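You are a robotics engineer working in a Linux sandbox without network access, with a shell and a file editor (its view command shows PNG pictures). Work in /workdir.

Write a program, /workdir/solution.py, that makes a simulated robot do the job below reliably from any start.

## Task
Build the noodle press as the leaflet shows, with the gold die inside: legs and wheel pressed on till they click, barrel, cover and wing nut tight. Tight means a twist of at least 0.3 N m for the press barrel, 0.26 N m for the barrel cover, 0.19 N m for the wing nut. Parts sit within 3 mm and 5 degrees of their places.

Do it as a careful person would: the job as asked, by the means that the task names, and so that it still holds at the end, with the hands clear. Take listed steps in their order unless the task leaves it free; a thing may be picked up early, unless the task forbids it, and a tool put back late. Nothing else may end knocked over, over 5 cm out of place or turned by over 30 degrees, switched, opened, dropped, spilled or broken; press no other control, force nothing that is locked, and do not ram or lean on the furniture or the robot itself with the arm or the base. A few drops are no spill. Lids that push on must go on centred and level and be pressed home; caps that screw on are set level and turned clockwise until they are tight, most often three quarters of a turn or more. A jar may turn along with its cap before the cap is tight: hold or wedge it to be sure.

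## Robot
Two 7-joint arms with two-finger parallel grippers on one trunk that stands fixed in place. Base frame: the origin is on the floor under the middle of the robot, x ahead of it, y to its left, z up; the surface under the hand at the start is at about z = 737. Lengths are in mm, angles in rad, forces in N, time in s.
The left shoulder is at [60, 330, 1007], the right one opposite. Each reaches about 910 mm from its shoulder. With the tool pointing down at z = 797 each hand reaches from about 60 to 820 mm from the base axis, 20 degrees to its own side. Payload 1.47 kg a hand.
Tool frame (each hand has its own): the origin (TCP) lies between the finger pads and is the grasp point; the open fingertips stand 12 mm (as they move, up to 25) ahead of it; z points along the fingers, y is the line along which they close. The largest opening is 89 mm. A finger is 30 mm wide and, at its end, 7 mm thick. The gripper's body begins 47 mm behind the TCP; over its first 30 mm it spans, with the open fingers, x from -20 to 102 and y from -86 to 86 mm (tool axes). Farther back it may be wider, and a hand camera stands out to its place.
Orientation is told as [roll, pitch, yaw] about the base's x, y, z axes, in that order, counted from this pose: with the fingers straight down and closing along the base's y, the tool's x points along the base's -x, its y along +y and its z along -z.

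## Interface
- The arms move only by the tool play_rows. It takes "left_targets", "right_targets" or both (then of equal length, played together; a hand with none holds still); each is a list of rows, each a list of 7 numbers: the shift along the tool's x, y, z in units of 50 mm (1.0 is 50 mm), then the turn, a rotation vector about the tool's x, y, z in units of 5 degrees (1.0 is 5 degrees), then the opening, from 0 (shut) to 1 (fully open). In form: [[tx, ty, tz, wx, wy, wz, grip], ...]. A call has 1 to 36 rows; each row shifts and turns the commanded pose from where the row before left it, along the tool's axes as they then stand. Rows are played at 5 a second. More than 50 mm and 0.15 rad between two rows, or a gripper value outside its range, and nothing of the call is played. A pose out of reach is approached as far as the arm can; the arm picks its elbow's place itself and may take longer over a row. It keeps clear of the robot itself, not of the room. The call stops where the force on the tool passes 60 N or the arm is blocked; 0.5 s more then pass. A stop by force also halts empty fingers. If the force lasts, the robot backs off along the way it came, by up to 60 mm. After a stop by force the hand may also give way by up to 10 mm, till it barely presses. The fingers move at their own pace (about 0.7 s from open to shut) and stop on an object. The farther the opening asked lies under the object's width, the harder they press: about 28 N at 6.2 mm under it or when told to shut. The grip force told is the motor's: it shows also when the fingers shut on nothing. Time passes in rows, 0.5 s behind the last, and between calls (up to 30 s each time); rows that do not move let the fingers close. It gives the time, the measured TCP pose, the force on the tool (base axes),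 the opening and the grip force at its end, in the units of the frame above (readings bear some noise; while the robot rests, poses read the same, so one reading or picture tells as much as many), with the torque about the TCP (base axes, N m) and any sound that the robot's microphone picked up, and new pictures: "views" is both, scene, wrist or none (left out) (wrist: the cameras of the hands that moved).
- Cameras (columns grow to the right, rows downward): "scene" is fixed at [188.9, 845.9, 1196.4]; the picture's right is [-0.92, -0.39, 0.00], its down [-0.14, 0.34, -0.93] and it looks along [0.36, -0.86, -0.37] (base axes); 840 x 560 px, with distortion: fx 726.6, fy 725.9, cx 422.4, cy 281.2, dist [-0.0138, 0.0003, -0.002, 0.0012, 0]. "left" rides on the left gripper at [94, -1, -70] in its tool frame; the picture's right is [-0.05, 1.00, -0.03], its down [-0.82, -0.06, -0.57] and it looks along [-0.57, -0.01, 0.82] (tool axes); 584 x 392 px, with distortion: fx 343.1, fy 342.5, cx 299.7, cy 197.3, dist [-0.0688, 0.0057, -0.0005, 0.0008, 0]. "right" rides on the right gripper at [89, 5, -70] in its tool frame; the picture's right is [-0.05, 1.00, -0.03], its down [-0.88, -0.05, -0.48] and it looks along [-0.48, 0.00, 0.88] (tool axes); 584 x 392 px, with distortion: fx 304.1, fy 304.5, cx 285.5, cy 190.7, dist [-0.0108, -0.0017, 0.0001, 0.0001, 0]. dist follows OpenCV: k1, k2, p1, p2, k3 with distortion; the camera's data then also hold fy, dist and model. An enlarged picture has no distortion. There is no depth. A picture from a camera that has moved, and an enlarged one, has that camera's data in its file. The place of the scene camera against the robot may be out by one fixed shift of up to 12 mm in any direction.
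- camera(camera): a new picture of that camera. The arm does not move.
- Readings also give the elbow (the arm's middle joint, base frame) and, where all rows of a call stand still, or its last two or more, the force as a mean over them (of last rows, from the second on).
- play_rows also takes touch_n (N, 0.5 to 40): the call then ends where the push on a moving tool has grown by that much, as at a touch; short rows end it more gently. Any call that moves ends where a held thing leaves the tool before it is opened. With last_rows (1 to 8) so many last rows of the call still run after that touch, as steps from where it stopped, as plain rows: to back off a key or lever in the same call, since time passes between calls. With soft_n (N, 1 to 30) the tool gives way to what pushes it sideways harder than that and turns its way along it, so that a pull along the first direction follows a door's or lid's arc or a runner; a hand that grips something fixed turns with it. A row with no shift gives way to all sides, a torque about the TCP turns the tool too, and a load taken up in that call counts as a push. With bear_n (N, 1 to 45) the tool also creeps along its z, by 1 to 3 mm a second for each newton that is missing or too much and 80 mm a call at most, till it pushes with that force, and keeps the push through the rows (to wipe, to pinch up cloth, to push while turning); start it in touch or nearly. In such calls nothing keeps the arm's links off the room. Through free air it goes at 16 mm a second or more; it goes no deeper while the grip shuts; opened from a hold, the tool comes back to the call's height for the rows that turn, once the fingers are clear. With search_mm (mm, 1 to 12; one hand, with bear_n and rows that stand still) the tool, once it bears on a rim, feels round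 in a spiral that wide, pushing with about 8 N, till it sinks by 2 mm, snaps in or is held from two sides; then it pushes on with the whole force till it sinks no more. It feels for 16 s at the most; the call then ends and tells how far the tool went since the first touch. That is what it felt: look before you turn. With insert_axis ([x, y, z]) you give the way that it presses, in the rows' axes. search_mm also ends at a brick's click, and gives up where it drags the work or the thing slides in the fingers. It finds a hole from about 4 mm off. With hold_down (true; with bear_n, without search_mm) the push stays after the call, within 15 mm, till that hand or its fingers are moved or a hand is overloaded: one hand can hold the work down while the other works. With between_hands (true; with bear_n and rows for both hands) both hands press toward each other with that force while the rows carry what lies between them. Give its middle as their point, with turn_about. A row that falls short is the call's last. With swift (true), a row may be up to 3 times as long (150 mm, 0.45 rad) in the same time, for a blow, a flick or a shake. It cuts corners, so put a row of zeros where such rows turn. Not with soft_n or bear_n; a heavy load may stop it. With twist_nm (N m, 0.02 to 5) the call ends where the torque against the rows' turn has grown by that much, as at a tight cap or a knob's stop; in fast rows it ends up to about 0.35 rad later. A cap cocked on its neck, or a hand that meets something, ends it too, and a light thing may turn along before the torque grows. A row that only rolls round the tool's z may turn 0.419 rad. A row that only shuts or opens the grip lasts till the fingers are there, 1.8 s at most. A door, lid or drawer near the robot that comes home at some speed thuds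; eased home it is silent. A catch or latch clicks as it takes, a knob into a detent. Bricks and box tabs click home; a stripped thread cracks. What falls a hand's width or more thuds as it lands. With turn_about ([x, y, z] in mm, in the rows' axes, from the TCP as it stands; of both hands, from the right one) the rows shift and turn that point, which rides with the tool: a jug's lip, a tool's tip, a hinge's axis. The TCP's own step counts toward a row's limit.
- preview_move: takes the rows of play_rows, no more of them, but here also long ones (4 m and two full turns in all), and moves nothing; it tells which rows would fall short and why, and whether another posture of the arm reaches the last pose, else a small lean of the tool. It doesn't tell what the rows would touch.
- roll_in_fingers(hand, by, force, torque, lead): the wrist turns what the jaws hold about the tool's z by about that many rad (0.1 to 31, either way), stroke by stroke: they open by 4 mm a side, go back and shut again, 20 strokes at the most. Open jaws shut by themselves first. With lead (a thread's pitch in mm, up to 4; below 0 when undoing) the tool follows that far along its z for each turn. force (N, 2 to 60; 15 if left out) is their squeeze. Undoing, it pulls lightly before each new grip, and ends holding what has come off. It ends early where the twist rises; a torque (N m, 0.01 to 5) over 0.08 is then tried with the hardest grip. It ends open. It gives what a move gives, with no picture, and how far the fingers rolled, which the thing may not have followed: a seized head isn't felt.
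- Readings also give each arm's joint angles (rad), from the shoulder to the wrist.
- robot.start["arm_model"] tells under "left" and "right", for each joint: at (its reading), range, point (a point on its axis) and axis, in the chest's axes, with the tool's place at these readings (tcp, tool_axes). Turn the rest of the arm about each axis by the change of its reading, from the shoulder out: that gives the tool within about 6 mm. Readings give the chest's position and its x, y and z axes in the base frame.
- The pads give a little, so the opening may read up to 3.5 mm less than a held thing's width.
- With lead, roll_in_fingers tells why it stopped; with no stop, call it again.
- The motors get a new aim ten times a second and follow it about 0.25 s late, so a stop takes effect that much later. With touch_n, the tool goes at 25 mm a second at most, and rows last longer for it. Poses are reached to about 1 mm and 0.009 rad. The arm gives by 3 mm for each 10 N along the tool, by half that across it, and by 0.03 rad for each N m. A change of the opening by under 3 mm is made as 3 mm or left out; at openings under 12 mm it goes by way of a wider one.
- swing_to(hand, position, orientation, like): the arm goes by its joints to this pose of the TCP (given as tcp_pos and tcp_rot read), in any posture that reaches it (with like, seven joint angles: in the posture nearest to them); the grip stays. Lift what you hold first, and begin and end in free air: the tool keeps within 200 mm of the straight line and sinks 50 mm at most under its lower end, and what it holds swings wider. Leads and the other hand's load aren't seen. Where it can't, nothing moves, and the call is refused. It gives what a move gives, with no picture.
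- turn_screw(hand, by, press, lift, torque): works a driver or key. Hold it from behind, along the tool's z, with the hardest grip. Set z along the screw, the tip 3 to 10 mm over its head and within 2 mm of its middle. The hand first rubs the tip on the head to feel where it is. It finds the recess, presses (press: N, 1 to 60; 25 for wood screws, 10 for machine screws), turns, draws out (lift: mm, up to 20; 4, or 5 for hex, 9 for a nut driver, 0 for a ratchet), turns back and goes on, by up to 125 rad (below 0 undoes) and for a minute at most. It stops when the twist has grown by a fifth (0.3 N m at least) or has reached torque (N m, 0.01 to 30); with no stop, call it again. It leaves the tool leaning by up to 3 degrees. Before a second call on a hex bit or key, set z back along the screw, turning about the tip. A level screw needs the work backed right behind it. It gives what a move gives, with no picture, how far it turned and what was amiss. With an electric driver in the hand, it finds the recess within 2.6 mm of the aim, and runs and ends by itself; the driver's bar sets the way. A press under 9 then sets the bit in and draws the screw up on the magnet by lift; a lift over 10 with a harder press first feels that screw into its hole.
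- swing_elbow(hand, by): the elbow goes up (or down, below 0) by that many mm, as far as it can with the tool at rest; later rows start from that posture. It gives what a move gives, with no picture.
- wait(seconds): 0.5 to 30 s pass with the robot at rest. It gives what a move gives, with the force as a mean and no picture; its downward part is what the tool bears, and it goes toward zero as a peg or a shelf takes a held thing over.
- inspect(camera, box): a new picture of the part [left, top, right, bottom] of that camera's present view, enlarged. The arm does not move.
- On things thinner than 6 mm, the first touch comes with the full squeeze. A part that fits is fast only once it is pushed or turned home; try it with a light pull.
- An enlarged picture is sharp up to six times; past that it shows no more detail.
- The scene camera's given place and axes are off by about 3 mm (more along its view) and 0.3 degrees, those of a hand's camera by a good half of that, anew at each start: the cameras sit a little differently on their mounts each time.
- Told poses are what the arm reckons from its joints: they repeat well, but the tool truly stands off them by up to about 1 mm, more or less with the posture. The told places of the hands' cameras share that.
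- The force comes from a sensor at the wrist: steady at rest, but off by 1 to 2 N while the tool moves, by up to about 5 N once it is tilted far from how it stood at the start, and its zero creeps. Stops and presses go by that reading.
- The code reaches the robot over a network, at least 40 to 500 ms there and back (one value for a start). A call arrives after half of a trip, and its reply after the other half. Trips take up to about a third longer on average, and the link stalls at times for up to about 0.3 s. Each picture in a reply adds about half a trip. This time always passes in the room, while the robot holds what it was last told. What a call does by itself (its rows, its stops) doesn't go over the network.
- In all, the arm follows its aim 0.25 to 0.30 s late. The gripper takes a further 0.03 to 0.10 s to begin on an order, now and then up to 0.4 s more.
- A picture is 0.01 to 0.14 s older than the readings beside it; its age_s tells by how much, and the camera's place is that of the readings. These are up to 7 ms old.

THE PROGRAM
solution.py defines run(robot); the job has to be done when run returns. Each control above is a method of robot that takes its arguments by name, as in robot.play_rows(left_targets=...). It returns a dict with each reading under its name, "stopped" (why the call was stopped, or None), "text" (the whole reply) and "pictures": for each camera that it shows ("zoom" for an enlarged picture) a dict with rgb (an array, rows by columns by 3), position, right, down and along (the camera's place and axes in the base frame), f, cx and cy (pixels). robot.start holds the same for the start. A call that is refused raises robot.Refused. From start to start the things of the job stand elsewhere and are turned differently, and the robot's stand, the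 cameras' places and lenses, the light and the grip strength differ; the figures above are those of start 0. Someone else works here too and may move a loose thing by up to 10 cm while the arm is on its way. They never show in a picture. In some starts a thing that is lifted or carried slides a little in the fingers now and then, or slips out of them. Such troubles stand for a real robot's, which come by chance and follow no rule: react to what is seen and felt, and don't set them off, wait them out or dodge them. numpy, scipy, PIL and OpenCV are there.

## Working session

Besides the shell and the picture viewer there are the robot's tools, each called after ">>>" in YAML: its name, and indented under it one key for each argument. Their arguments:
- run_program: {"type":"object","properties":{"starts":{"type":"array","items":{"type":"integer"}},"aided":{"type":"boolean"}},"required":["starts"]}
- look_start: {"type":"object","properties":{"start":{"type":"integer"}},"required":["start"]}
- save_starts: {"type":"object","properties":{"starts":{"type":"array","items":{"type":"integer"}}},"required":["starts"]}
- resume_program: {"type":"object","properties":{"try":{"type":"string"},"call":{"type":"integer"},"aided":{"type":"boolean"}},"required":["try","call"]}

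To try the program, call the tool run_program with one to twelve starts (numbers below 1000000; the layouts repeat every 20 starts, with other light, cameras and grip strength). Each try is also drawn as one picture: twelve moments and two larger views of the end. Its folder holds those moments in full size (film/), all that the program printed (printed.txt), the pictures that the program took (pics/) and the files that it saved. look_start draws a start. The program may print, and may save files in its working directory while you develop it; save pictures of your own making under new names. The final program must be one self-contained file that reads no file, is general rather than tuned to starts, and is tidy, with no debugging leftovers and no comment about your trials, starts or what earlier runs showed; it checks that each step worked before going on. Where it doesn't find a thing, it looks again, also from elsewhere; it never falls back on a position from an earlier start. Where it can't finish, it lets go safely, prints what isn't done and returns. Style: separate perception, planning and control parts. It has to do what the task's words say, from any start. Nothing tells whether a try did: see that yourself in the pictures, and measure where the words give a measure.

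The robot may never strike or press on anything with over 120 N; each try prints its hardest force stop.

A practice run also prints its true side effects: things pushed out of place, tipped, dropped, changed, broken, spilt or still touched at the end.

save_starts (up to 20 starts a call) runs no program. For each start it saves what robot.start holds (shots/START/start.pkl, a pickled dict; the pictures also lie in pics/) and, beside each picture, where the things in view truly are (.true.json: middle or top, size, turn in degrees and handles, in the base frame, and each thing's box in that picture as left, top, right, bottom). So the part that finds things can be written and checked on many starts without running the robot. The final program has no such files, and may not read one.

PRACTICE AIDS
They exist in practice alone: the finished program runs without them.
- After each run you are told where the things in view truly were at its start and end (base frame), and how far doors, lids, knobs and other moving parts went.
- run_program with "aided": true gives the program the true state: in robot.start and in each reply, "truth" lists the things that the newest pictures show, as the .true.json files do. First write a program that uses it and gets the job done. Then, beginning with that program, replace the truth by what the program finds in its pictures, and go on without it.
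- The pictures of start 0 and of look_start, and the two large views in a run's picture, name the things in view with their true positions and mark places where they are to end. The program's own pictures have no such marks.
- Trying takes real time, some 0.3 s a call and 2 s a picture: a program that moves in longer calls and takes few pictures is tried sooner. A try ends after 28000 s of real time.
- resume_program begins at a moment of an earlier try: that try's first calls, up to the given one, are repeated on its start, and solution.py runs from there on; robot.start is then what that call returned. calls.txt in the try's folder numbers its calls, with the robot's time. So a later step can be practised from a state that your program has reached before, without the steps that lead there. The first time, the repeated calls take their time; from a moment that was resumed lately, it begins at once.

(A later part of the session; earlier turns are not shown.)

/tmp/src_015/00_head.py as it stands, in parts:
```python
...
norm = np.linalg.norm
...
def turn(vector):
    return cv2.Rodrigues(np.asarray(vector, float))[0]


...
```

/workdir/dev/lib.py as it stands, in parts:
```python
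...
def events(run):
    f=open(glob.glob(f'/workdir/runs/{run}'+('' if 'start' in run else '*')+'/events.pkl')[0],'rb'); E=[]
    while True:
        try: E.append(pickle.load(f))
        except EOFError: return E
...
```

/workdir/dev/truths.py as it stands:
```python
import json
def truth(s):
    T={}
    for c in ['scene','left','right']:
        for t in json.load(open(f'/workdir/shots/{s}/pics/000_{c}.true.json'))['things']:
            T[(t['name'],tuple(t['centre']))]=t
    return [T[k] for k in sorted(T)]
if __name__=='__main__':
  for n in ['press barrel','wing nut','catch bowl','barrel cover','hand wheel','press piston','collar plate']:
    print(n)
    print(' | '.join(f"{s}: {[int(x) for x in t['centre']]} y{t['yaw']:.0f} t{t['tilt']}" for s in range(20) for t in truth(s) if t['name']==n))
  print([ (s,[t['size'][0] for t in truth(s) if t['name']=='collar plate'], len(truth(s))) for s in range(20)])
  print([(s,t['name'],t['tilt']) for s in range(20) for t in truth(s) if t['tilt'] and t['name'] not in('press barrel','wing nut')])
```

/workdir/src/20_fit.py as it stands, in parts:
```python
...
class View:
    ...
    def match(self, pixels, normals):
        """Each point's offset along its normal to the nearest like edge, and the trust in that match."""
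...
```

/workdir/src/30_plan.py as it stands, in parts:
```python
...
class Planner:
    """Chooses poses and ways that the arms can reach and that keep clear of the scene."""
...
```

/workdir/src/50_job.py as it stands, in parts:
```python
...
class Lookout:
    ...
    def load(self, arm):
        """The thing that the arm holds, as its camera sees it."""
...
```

View /workdir/runs/023_start65/film.png

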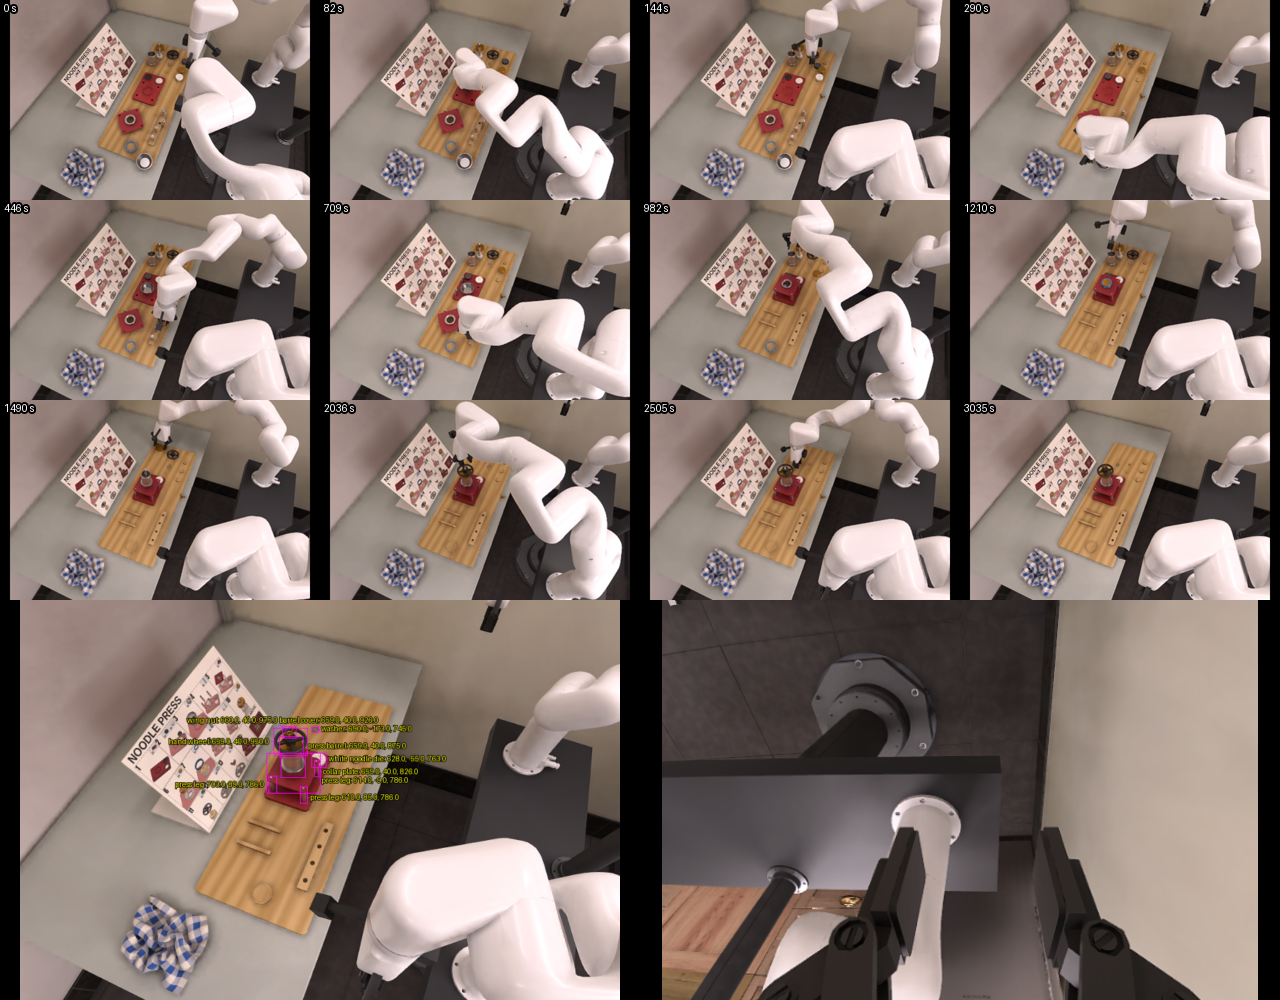

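```bash
cd /workdir; export OMP_NUM_THREADS=1 OPENBLAS_NUM_THREADS=1; cat > dev/elbow.py <<'EOF'
from lib import *
import re
P=Planner(pickle.load(open('shots/0/start.pkl','rb')))
def hinges(k,q):
    R,p,H=np.eye(3),np.zeros(3),[]
    for ax,pt,a in zip(k.axes,k.points,q-k.rest):
        H.append(p+R@pt); R=R@turn(ax*a); p=H[-1]-R@pt
    return np.array(H)
for pat in sys.argv[1:]:
  for d in sorted(glob.glob(f'runs/{pat}*')):
    out={'l':[],'r':[]}; blocked=0
    for l in open(d+'/log.txt'):
        m=re.match(r'  \. (\d+) \S+ \S+ ([lr]) .* q \[([^\]]*)\]',l)
        blocked+=('blocked' in l and l.startswith('  .')) or 'REFUSED' in l
        if not m: continue
        q=np.array(m[3].split(),float); H=hinges(P.arms['left' if m[2]=='l' else 'right'],q); out[m[2]].append((abs(H[3,1]),int(m[1]),q[1],abs(H[5,1]),H[3,2]))
    print(d[5:],*[f"{h}: "+' '.join('%.0f@%d(%.1f)'%e[:3] for e in sorted(o)[::-1][:3])+' wrist %.0f low %.0f'%(max(e[3] for e in o),min(e[4] for e in o)) for h,o in out.items()],'blocked',blocked)
EOF
python dev/elbow.py 020 021 022 023
```

```text
020_start20 l: 397@295(0.4) 397@294(0.4) 394@105(0.7) wrist 423 low 1104 r: 481@337(-1.0) 430@573(1.5) 430@572(1.5) wrist 465 low 975 blocked 0
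020_start21 l: 291@5(0.1) 291@4(0.1) 272@28(-0.7) wrist 406 low 1239 r: 362@66(0.2) 362@65(0.2) 356@67(0.1) wrist 463 low 1239 blocked 0
020_start39 l: 405@348(0.7) 405@347(0.7) 405@346(0.7) wrist 439 low 1148 r: 515@824(1.9) 515@823(1.9) 509@820(2.0) wrist 485 low 891 blocked 0
020_start64 l: 457@380(0.9) 385@123(-0.8) 380@182(-0.8) wrist 439 low 913 r: 375@455(0.5) 363@361(-0.8) 356@453(0.6) wrist 436 low 1151 blocked 0
021_start21 l: 402@285(-0.8) 340@237(-0.7) 340@182(-0.7) wrist 421 low 917 r: 437@406(1.0) 437@405(1.0) 437@404(1.0) wrist 571 low 1121 blocked 0
021_start37 l: 422@104(0.6) 405@111(0.6) 405@110(0.6) wrist 439 low 1036 r: 505@618(1.6) 505@617(1.6) 505@616(1.6) wrist 439 low 985 blocked 0
021_start46 l: 402@540(-0.8) 385@237(-0.8) 366@568(1.7) wrist 439 low 961 r: 464@308(0.8) 464@307(0.8) 464@306(0.8) wrist 523 low 1099 blocked 0
021_start47 l: 593@594(-1.3) 376@331(0.9) 376@330(0.9) wrist 468 low 1068 r: 385@575(-0.8) 357@409(0.5) 346@261(-0.7) wrist 439 low 1132 blocked 0
022_start63 l: 385@247(-0.8) 385@184(-0.8) 355@482(0.7) wrist 439 low 1177 r: 382@401(0.6) 380@471(-0.8) 377@399(0.6) wrist 476 low 1097 blocked 0
022_start70 l: 452@691(1.6) 425@686(1.6) 425@685(1.6) wrist 439 low 961 r: 496@223(-1.0) 376@592(0.6) 365@492(0.7) wrist 449 low 1093 blocked 0
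022_start74 l: 392@104(0.4) 382@111(0.5) 382@110(0.5) wrist 422 low 1073 r: 457@657(0.9) 431@417(-0.9) 428@596(1.5) wrist 450 low 956 blocked 0
022_start79 l: 457@391(0.9) 452@388(1.6) 425@387(1.6) wrist 439 low 955 r: 489@662(1.3) 464@661(1.3) 464@660(1.3) wrist 464 low 1050 blocked 0
023_start62 l: 504@126(1.0) 472@1402(0.9) 436@1400(0.6) wrist 453 low 1076 r: 538@1421(-1.1) 458@1258(-0.7) 421@1260(-0.6) wrist 459 low 1153 blocked 0
023_start65 l: 452@764(1.3) 452@763(1.3) 452@762(1.3) wrist 420 low 1067 r: 576@1461(-1.2) 402@882(-0.8) 402@547(-0.8) wrist 448 low 960 blocked 1
023_start69 l: 422@528(-0.8) 385@307(-0.8) 363@380(-0.8) wrist 439 low 1101 r: 528@1369(1.1) 515@1366(1.0) 515@1365(1.0) wrist 531 low 1104 blocked 0
023_start71 l: 511@640(-1.0) 457@1716(0.9) 402@1883(-0.8) wrist 439 low 1070 r: 456@1648(0.8) 437@1652(0.8) 437@1651(0.8) wrist 439 low 1127 blocked 0
```

```bash
cd /workdir; export OMP_NUM_THREADS=1 OPENBLAS_NUM_THREADS=1; cat > dev/hist.py <<'EOF'
"""hist.py run key : how a thing's true place changed"""
from lib import *
E=events(sys.argv[1].replace('s','_start')); step=None
for key in sys.argv[2:]:
    last=None
    for e in E:
        if e['kind']=='state': step=e['name']
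        for t in e['truth']:
            if key in t['name'] and (last is None or norm(np.array(t['centre'])-last)>2.5):
                last=np.array(t['centre']); print(key,'@',e['call'],step,t['centre'],'T',t['tilt'])
EOF
python dev/hist.py 023s62 white gold; python dev/hist.py 023s71 white piston; python dev/hist.py 023s65 piston; python dev/hist.py 023s69 piston cover;  python dev/hist.py 023s62 cover
```

```text
white @ 52 None [374.0, -188.0, 772.0] T 0
white @ 147 white die [421.0, -167.0, 764.0] T 0
gold @ 52 wing nut [369.0, -250.0, 772.0] T 0
gold @ 492 gold die [368.0, -237.0, 770.0] T 15
gold @ 535 gold die [372.0, -234.0, 769.0] T 13
gold @ 573 gold die [521.0, -54.0, 893.0] T 0
gold @ 580 gold die [521.0, -52.0, 853.0] T 0
gold @ 837 cover [523.0, -50.0, 853.0] T 0
gold @ 859 cover [521.0, -52.0, 853.0] T 0
white @ 52 None [439.0, -210.0, 755.0] T 0
white @ 141 white die [482.0, -180.0, 754.0] T 19
white @ 1786 wing nut [478.0, -181.0, 747.0] T 0
piston @ 52 wing nut [619.0, -296.0, 802.0] T 0
piston @ 659 piston [530.0, -156.0, 766.0] T 85
piston @ 1656 washer [526.0, -160.0, 766.0] T 85
piston @ 52 None [707.0, -241.0, 807.0] T 0
piston @ 714 piston [595.0, -180.0, 756.0] T 98
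piston @ 757 piston [659.0, 41.0, 1015.0] T 1
piston @ 765 piston [659.0, 41.0, 907.0] T 0
piston @ 786 piston [659.0, 40.0, 1014.0] T 1
piston @ 794 piston [659.0, 41.0, 907.0] T 0
piston @ 52 None [592.0, -478.0, 806.0] T 0
piston @ 685 piston [515.0, -448.0, 758.0] T 94
piston @ 731 piston [590.0, -404.0, 754.0] T 98
piston @ 739 piston [552.0, -190.0, 1020.0] T 0
piston @ 747 piston [551.0, -188.0, 908.0] T 0
piston @ 768 piston [552.0, -189.0, 1017.0] T 1
piston @ 776 piston [552.0, -189.0, 908.0] T 0
cover @ 52 wing nut [607.0, -540.0, 754.0] T 0
cover @ 795 cover [595.0, -470.0, 754.0] T 0
cover @ 835 cover [553.0, -189.0, 1027.0] T 0
cover @ 846 cover [551.0, -189.0, 927.0] T 0
cover @ 868 cover [555.0, -189.0, 1028.0] T 1
cover @ 877 cover [551.0, -189.0, 927.0] T 0
cover @ 52 None [562.0, -417.0, 771.0] T 0
cover @ 788 cover [560.0, -394.0, 771.0] T 0
cover @ 828 cover [521.0, -50.0, 1040.0] T 0
cover @ 837 cover [522.0, -51.0, 941.0] T 0
cover @ 859 cover [525.0, -48.0, 1041.0] T 1
cover @ 868 cover [522.0, -52.0, 941.0] T 0
```

```bash
cd /workdir && ls && ls src dev && wc -l src/*.py && cat src/10*.py
```

```text
dev
pics
runs
shots
solution.py
src
start0
dev:
a.py
b.py
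base.py
bases.pkl
cad.py
cal7.pkl
cols.py
det.py
drops.py
e.py
elbow.py
ex1.py
ex2.py
extra.py
harness.py
hist.py
leaf.py
lg.sh
lib.py
lint.py
m.py
mc.py
mk.sh
mont.py
ortho.py
p.sh
pb.py
plan.py
plannut.py
plannut2.py
plannut3.py
reid.py
scales.pkl
scene0.pkl
scene1.pkl
scene10.pkl
scene11.pkl
scene12.pkl
scene13.pkl
scene14.pkl
scene15.pkl
scene16.pkl
scene17.pkl
scene18.pkl
scene19.pkl
scene2.pkl
scene3.pkl
scene4.pkl
scene5.pkl
scene6.pkl
scene7.pkl
scene8.pkl
scene9.pkl
scenefix0.pkl
scenefix1.pkl
scenefix10.pkl
scenefix11.pkl
scenefix12.pkl
scenefix13.pkl
scenefix14.pkl
scenefix15.pkl
scenefix16.pkl
scenefix18.pkl
scenefix19.pkl
scenefix2.pkl
scenefix4.pkl
scenefix5.pkl
scenefix6.pkl
scenefix7.pkl
scenefix8.pkl
scenefix9.pkl
settle.py
stats.py
sub.py
t1.py
t2.py
t3.py
tipstat.py
tq.sh
truths.pkl
truths.py
v.py

src:
00_head.py
10_kit.py
20_fit.py
22_camera.py
24_search.py
26_scene.py
30_plan.py
40_control.py
50_job.py
   299 src/00_head.py
   143 src/10_kit.py
   182 src/20_fit.py
    51 src/22_camera.py
   162 src/24_search.py
   174 src/26_scene.py
   435 src/30_plan.py
   223 src/40_control.py
   406 src/50_job.py
  2075 total


EDGEWISE = Pose(R=np.c_[X, Z, -Y])
CORNERS = [(40, 40), (-40, 40), (40, -40), (-40, -40)]
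POCKETS = [(79.7, 29.9), (79.7, -29.9)]
BOARD = np.array([(-323, -157, -20.2), (340, 98.6, -11.7)])
BASE_BLOCK = np.array([(-63.75, -57.85, -11), (105.3, 57.85, 0)])


def spun(angle):
    return Pose(R=turn(Z * angle))


def tube(inner, outer, low, high, at=(0, 0)):
    return Lathe([(inner, low), (outer, low), (outer, high), (inner, high)], at)


BASE = Shape("base", [Slab(rounded_box(*BASE_BLOCK.T[:2].ravel(), 10), -11, 0, [(*c, 5.1) for c in CORNERS]),
                      tube(22.7, 24.5, 0, 3.5), *[tube(19.7, 22.6, 0, 2.9, at) for at in POCKETS]], 3, 2 * np.pi)
DIE = Shape("die", [Lathe([(0, 0), (18.3, 0), (19, 0.7), (19, 9.2), (18.3, 10), (0, 10)])], 1.5)
BOWL = Shape("bowl", [Lathe([(0, 0), (21.4, 0), (21.4, 4.2), (31.5, 19.9), (31.5, 28.8), (30.8, 29.5), (29.2, 29.5),
                             (28.9, 28.9), (28.9, 19.45), (19.1, 4.6), (0, 4.6)])], 2)
LEG = Shape("leg", [Lathe([(0, 0), (3.55, 0), (4.55, 1), (4.55, 8.9), (6.55, 8.9), (6.55, 58.5), (2.95, 58.5),
                           (2.95, 65.7), (1.9, 66.9), (0, 66.9)])], 1, lying=90 * DEG)
PLATE = Shape("plate", [Slab(rounded_box(-49.85, 49.85, -49.85, 49.85, 8.3), 0, 4.5,
                             [(*c, 3.7) for c in CORNERS] + [(0, 0, 16.6)]),
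                        Lathe([(16.6, 4.5), (24.2, 4.5), (24.2, 16.2), (23.7, 17), (20.4, 17), (19.6, 16.2),
                               (19.6, 13.2), (16.6, 13.2)])], 2.5, np.pi / 2)
RING = Shape("ring", [Lathe([(19.5, 0), (23.7, 0), (23.7, 6.2), (20.4, 6.2), (19.5, 5.3)])], 1.5)
BARREL = Shape("barrel", [Lathe([(25, 0), (27.4, 0), (27.4, 18.85), (26.95, 19.95), (21.25, 19.95), (21.25, 72.3),
                                 (20.55, 73), (18.6, 73), (17.7, 72.1), (17.7, 17), (25, 17)])], 2, lying=96.6 * DEG)
PISTON = Shape("piston", [Lathe([(0, 0), (17, 0), (17, 11), (16.4, 11.65), (5.3, 11.65), (5.3, 74.9), (3.3, 74.9),
                                 (3.3, 106.9), (2.55, 107.9), (0, 107.9)])], 1.2, lying=98 * DEG)
COVER = Shape("cover", [Lathe([(21.6, 0), (24.6, 0), (24.6, 12.7), (24, 13.4), (10.05, 13.4), (10.05, 21.25),
                               (9.45, 21.85), (6.1, 21.85), (5.6, 21.25), (5.6, 10), (21.6, 10)])], 1.5)
WHEEL = Shape("wheel", [Lathe([(30.4, 0.45), (33, 0.45), (34.9, 2.65), (34.9, 6.8), (33, 9), (30.4, 9), (28.3, 6.8),
                               (28.3, 2.65)]),
                        Lathe([(3.7, 0), (11.6, 0), (11.6, 17.3), (10.9, 18.2), (4.8, 18.2), (3.7, 17)]),
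                        *[Slab(rounded_box(11.6, 28.3, -2.85, 2.85, 0)[::5], 1.95, 7.1, frame=spun(k * np.pi / 2))
                          for k in range(4)]], 2, np.pi / 2)
RIM_HEIGHT = 4.7
WASHER = Shape("washer", [Lathe([(3.67, 0), (9.92, 0), (9.92, 2.3), (9.62, 2.6), (4.17, 2.6), (3.67, 2.1)])], 0.8)
HUB_RADIUS = 6.6
WING = [(6.5, 2.75), (12.1, 5.95), (15.3, 12.55), (13.8, 17.3), (9.2, 16.6), (5.45, 8.25)]
NUT = Shape("nut", [tube(4.1, HUB_RADIUS, 0, 8.5), *[Slab(WING, -1.63, 1.63, frame=spun(a * DEG) @ EDGEWISE)
                                                     for a in (90, -90)]], 0.8, np.pi, lying=90 * DEG)
TIPPED = 118.5 * DEG
STANDS = Shape("stands", [
    Slab(rounded_box(-243, -73, -128, -105, 0)[::5], -11.7, 0.1),
    *[Slab(rounded_box(x - 4, x + 4, -21, 62, 0)[::5], -11.7, -1.6) for x in (-191, -133)],
    *[tube(0, 12.5, -11.7, -5, (x, -116.4)) for x in (125, 187.5, 250)],
    *[tube(0, r, -11.7, top, (x, -41.5)) for x in (154.5, 208.4) for r, top in ((6.6, -5), (3, 1))],
    tube(0, 19.5, -11.7, -5, (-278.8, -41.5))], 3)

FULL_OPENING = 88.8
FINGER = Shape("finger", [Slab(rounded_box(-15.5, 15.5, -0.3, 7.5, 0)[::5], -15, 0),
                          Slab(rounded_box(-15.5, 15.5, -70, 0, 0)[::5], -7.5, 0.3, frame=EDGEWISE),
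                          Slab(rounded_box(-14, 14, -70, -14, 0)[::5], -11, -7.5, frame=EDGEWISE),
                          Slab(rounded_box(-17, 17, -70, -37, 0)[::5], -32, -11, frame=EDGEWISE)], 10)
FINGER_OUTLINE = np.array([[(-16, 0.33, -33), (-16, 0.33, -5)], [(-11.7, 0.33, -0.05), (10.4, 0.33, -0.05)],
                           [(13.45, 3.1, 0.03), (13.45, 6.4, 0.03)], [(14.45, 7.38, -3.5), (14.45, 7.38, -11.5)],
                           [(11.8, 10.36, -17.5), (11.8, 10.43, -33)]])


def fingertip(opening):
    """How far the fingertips stand ahead of the TCP; they swing on 55 mm links."""
    return np.sqrt(55 ** 2 - (opening / 2 - 8.935) ** 2) - 30.04


@dataclass(frozen=True)
class Grip:
    """Where a shape is taken: at a radius, between two heights.

    Only soft parts aren't gripped with all force. Fingertips that come within graze mm of the ground go right down.
    The part may drop by some mm into its seat, so that the fingers stay clear.
    """
    radius: float
    low: float
    high: float
    squeeze: float = FULL_OPENING
    graze: float = 3.0
    drop: float = 1.2


GRIPS = {DIE: Grip(19, 0.7, 9.2), BOWL: Grip(31.5, 19.9, 28.8), LEG: Grip(6.55, 25, 58.5), PLATE: Grip(24.2, 6, 16.2),
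         RING: Grip(23.7, 0, 6.2, squeeze=2.3), BARREL: Grip(21.25, 26, 72), PISTON: Grip(5.3, 50, 74.9),
         COVER: Grip(24.6, 0, 12.7), WHEEL: Grip(11.6, 8, 17.3), WASHER: Grip(10, 0, 2.3, drop=3.6),
         NUT: Grip(15.5, 10, 15.5, graze=6, drop=0)}


@dataclass(frozen=True)
class Hue:
    """Bounds on one channel of a part's colour against the board; they have some leeway against other ground."""
    channel: int
    low: float = -np.inf
    high: float = np.inf
    leeway: float = 0.4

    def excess(self, tones, on_board):
        beyond = max(self.low - tones[self.channel], tones[self.channel] - self.high)
        return max(0.0, beyond - (0.0 if on_board else self.leeway))


RED, BLUE = Hue(0, low=0.25), Hue(0, high=-0.35, leeway=0.15)
GREY, GOLDEN = Hue(1, low=0.22), Hue(1, high=-0.25, leeway=0)
BRIGHT, DARK = Hue(2, low=0.3), Hue(2, high=-0.4)


@dataclass(frozen=True)
class Step:
    """One part's place in the press.

    The seat is given in the kit units of the first part named in on; a second one there gives the axis. The part
    first meets the press entry units above the seat, and may be let go slack mm above it. A part with a thread goes
    travel units below the seat until it is tight by twist N m; brace names the part that would turn along with it.
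    """
    name: str
    shape: Shape
    on: tuple
    seat: tuple
    entry: float
    slack: float
    hues: tuple = ()
    clicks: bool = False
    twist: float = 0.0
    travel: float = 0.0
    brace: str = None


STEPS = {step.name: step for step in (
    Step("black die", DIE, ("base",), (*POCKETS[0], 0), 2.9, 2.2, (GREY, DARK)),
    Step("white die", DIE, ("base",), (*POCKETS[1], 0), 2.9, 2.2, (GREY, BRIGHT)),
    Step("bowl", BOWL, ("base",), (0, 0, 0), 3.5, 2.3),
    *(Step(f"leg {k + 1}", LEG, ("base",), (*at, -8.9), 8.9, 4.5, clicks=True) for k, at in enumerate(CORNERS)),
    Step("collar plate", PLATE, ("base",), (0, 0, 49.8), 8.4, 2.2, (RED,)),
    Step("gold die", DIE, ("collar plate",), (0, 0, 13.2), 3.8, 2, (GOLDEN,)),
    Step("sealing ring", RING, ("collar plate", "gold die"), (0, 0, 17), 6.2, 5.5, (BLUE,)),
    Step("barrel", BARREL, ("collar plate",), (0, 0, 13.5), 9.7, 2.5, twist=0.3, travel=6.5),
    Step("piston", PISTON, ("barrel",), (0, 0, 17), 56, 8),
    Step("cover", COVER, ("barrel", "piston"), (0, 0, 69.6), 55.4, 2.5, (GOLDEN,), twist=0.26, travel=6.5),
    Step("wheel", WHEEL, ("cover", "piston"), (0, 0, 28.5), 33.3, 7, (DARK,), clicks=True),
    Step("washer", WASHER, ("wheel",), (0, 0, 18.2), 14.8, 6, (GREY,)),
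    Step("wing nut", NUT, ("wheel",), (0, 0, 26.2), 7.1, 4, (GOLDEN,), twist=0.19, travel=5.4, brace="wheel"))}
```

```bash
cd /workdir && cat src/26*.py
```

```text
def track(guesses, view, spread, others, reach=6.0):
    """The best fit, in one near view, of any of the guesses."""
    best = replace(guesses[0], score=0.0)
    for guess in guesses:
        best = max(best, fit(guess, [view], spread, reach, others, slack=0.02), key=lambda thing: thing.score)
        if best.score > 0.62:
            break
    return best


def track_held(guess, view, tool, opening):
    """Where a held thing is, which may have slid down or swung in the fingers. The ring is squeezed oval there."""
    if guess.shape is RING:
        squash = 1 - opening / grip_width(guess)
        oval = replace(guess, pose=guess.pose @ spun(heading(tool.R[:, 0] @ guess.pose.R)),
                       scale=guess.scale * np.array([1 + squash, 1 - squash, 1]))
        return replace(track([oval], view, freedom((3, 0.3, 0.3), 0, axes=tool.R), ()), scale=guess.scale)
    pad = tool((0, 0, 15))
    guesses = [guess.at(guess.pose.turned(turn(swing * tool.R[:, 1]), pad).shifted(-slide * Z))
               for slide, swing in ((0, 0), (10, 0), (20, 0), (0, 0.2), (0, -0.2), (0, 0.4), (0, -0.4))]
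    spread = freedom((4, 1, 4), (0.04, 0.1, 0.04), 0.08 * bool(guess.shape.period), axes=tool.R, axis=guess.pose.axis)
    return track(guesses, view, spread, ())


def rescaled(thing, scale):
    return moved(thing, np.r_[np.zeros(6), scale / thing.scale - 1])


def fit_base(guess, views, coarse, rise=6.0):
    """The base, which is level, with its size fitted too."""
    return fit(guess, showing(views, guess), freedom((6, 6, rise), 0, 0.03, 0.03), 3 * coarse, slack=0.8, coarse=coarse)


def find_base(views, surface):
    """The base, seen from afar on a surface of about this height, or None."""
    models = [Thing(BASE, spun(a).shifted((surface + 25) * Z), 1.15) for a in np.arange(0, 2 * np.pi, 6 * DEG)]
    found = [(fit(guess, [view], freedom((8, 8, 0.1), 0, 0.06, 0.04), 0, coarse=4), view)
             for guess, view in proposals(models, views, lambda p, margin: norm(p[..., :2], axis=-1) < 900, (), 4)]
    base, source = max(found, key=lambda pair: pair[0].score, default=(None, None))
    if base is None or base.score < 0.48:
        return None
    sight = base.middle - source.camera.p
    along = [moved(base, np.r_[k * sight, 0, 0, 0, k]) for k in np.arange(-0.06, 0.061, 0.005)]
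    return max(along, key=lambda b: sum(agreement(b, view, 2.0) for view in views) - abs(b.scale - 1.15))


def vicinity(thing, reach):
    """A region for the middles of things near this one; their edges, which are asked for with a margin, lie wider."""
    def region(points, margin):
        return norm((points - thing.middle)[..., :2], axis=-1) < reach + thing.extent * (margin > 0) + margin
    return region


class Scene:
    """What is known of the work place: the board, the base, the parts, and which of these are mounted."""
    BY_SIZE = (PLATE, WHEEL, BARREL, BOWL, COVER, PISTON, RING, DIE, LEG, WASHER, NUT)
    CERTAIN, CLEAR, DOUBTFUL = 0.7, 0.54, 0.3

    def __init__(self, base):
        self.things, self.mounted = {"base": base}, []
        self.board = replace(base, shape=STANDS)

    @property
    def base(self):
        return self.things["base"]

    def others(self, name):
        return [thing for key, thing in self.things.items() if key != name]

    def regauged(self, base):
        """The same scene round a base of better known size."""
        scene = Scene(base)
        scene.things = {**{name: rescaled(thing, base.scale) for name, thing in self.things.items()}, "base": base}
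        return scene

    def in_area(self, points, margin):
        """Which points lie on the board or near it."""
        flat, (low, high) = self.board.pose.local(points)[..., :2], BOARD[:, :2] * self.board.scale
        return ((flat > low - 90 - margin) & (flat < high + 70 + margin)).all(-1)

    def ground(self, points):
        """The heights of base, board or table under points, where these lie well within their edges."""
        heights = np.full(len(points), BOARD[0, 2])
        for thing, (low, high) in ((self.board, BOARD), (self.base, BASE_BLOCK)):
            local = thing.pose.local(points) / thing.scale
            heights[((local > low + 3) & (local < high - 3))[:, :2].all(1)] = high[2]
        return self.board.pose.p[2] + self.board.scale * heights

    def above_ground(self, thing):
        """The thing, raised if it seems to be sunk into what it lies on."""
        return thing.shifted(Z * np.clip((self.ground(thing.corners) - thing.corners[:, 2]).max(), 0, 6))

    def fallen(self, thing):
        """The thing as it would lie if it fell straight down."""
        fall = (thing.corners[:, 2] - self.ground(thing.corners)).min()
        return thing.shifted(-fall * Z)

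    def merit(self, name, thing, views):
        """A sighting's score, less what speaks against it: its colour, its height, or another part in its place."""
        others, (table, board) = self.others(name), self.board.point(BOARD)[:, 2]
        if not all(apart(thing, other) for other in others if other.shape is thing.shape):
            return 0.0
        tones = colour(thing, views, others)
        on_board = np.allclose(self.ground(thing.middle + 1.2 * thing.extent * np.array([X, -X, Y, -Y])), board)
        off_colour = 0 if tones is None else sum(hue.excess(tones, on_board) for hue in STEPS[name].hues)
        return thing.score - 0.02 * max(0.0, table - 6 - thing.corners[:, 2].min()) - 1.2 * off_colour

    def sightings(self, shape, tier, views, region, height, others, count):
        """Fits of a shape to whatever looks like it in the region, on ground of about this height."""
        models = [Thing(shape, Pose(R=R), self.base.scale) for R in rests(shape, tier)]
        models = [model.shifted(Z * (height - model.corners[:, 2].min())) for model in models]
        return [confirm(guess, view, views, others) for guess, view in proposals(models, views, region, others, count)]

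    def identify(self, names, views, enough):
        """Enters those parts that show well enough in the views; gives the doubtful sightings, likeliest first."""
        doubtful, floors = [], [(self.in_area, self.board.point(BOARD[1])[2])]
        if "collar plate" in self.mounted:
            plate = self.things["collar plate"]
            floors.append((vicinity(plate, plate.extent), plate.middle[2]))
        for tier, shape, floor in itertools.product(range(4), self.BY_SIZE, floors):
            wanted = [name for name in names if STEPS[name].shape is shape and name not in self.things]
            if not wanted:
                continue
            found = self.sightings(shape, tier, views, *floor, self.others(None), len(wanted) + 7)
            rated = [(self.merit(name, thing, views), name, thing) for thing in found for name in wanted]
            for merit, name, thing in sorted(rated, key=lambda entry: -entry[0]):
                if name not in self.things and merit > enough and self.merit(name, thing, views) > enough:
                    self.things[name] = thing
                elif merit > self.DOUBTFUL:
                    doubtful.append((merit, name, thing))
        return [entry[1:] for entry in sorted(doubtful, key=lambda entry: -entry[0]) if entry[1] not in self.things]

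    def recognise(self, name, guess, views):
        """The part as near views show it at about the guessed place, or None."""
        others, height = self.others(name), guess.corners[:, 2].min()
        found = [confirm(guess, views[0], views, others)]
        for tier, enough in enumerate([self.CERTAIN] * 3 + [0.6]):
            if max(self.merit(name, thing, views) for thing in found) < enough:
                found += self.sightings(guess.shape, tier, views, vicinity(guess, 30), height, others, 2)
        best = max(found, key=lambda thing: self.merit(name, thing, views))
        return best if self.merit(name, best, views) > self.CLEAR else None

    def follow_press(self, views):
        """Finds the base anew, and takes the mounted parts along if it has moved."""
        def carried(base):
            return [part.at(base.pose @ old.pose.inverse() @ part.pose) for part in map(self.things.get, self.mounted)]

        old = self.base
        guesses = [old, *self.sightings(BASE, 0, views, vicinity(old, 120), old.corners[:, 2].min(), (), 2)]
        seen = max((confirm(guess, views[0], views, carried(guess)) for guess in guesses), key=lambda base: base.score)
        seen = seen.upright().shifted((old.middle - seen.middle) * Z)
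        if seen.score > 0.45 and norm(seen.corners - old.corners, axis=1).max() > 2.5:
            self.things["base"] = seen
            for name, part in zip(self.mounted, carried(seen)):
                self.things[name] = part.shifted((self.seat(STEPS[name]).middle - part.middle) * (1, 1, 0))

    def seat(self, step):
        """The part as it is to sit on the parts under it."""
        under, guide = self.things[step.on[0]], self.things[step.on[-1]]
        place = under.point(step.seat) + (guide.middle - under.middle) * (1, 1, 0)
        return Thing(step.shape, Pose(place, self.base.pose.R), self.base.scale)

    def is_seated(self, step):
        thing, seat = self.things[step.name], self.seat(step)
        off = thing.middle - seat.middle
        askew = abs(wrap(heading(seat.pose.R.T @ thing.pose.R[:, 0]), PLATE.period)) if thing.shape is PLATE else 0
        return (norm(off[:2]) < 2.8 and -5 - step.travel * thing.scale < off[2] < (step.slack + 1 if step.clicks else 3)
                and max(thing.tilt, askew) < 4 * DEG)

    def is_screwed_down(self, step):
        thing = self.things[step.name]
        return (self.seat(step).middle - thing.middle)[2] > 0.5 * step.travel * thing.scale
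```

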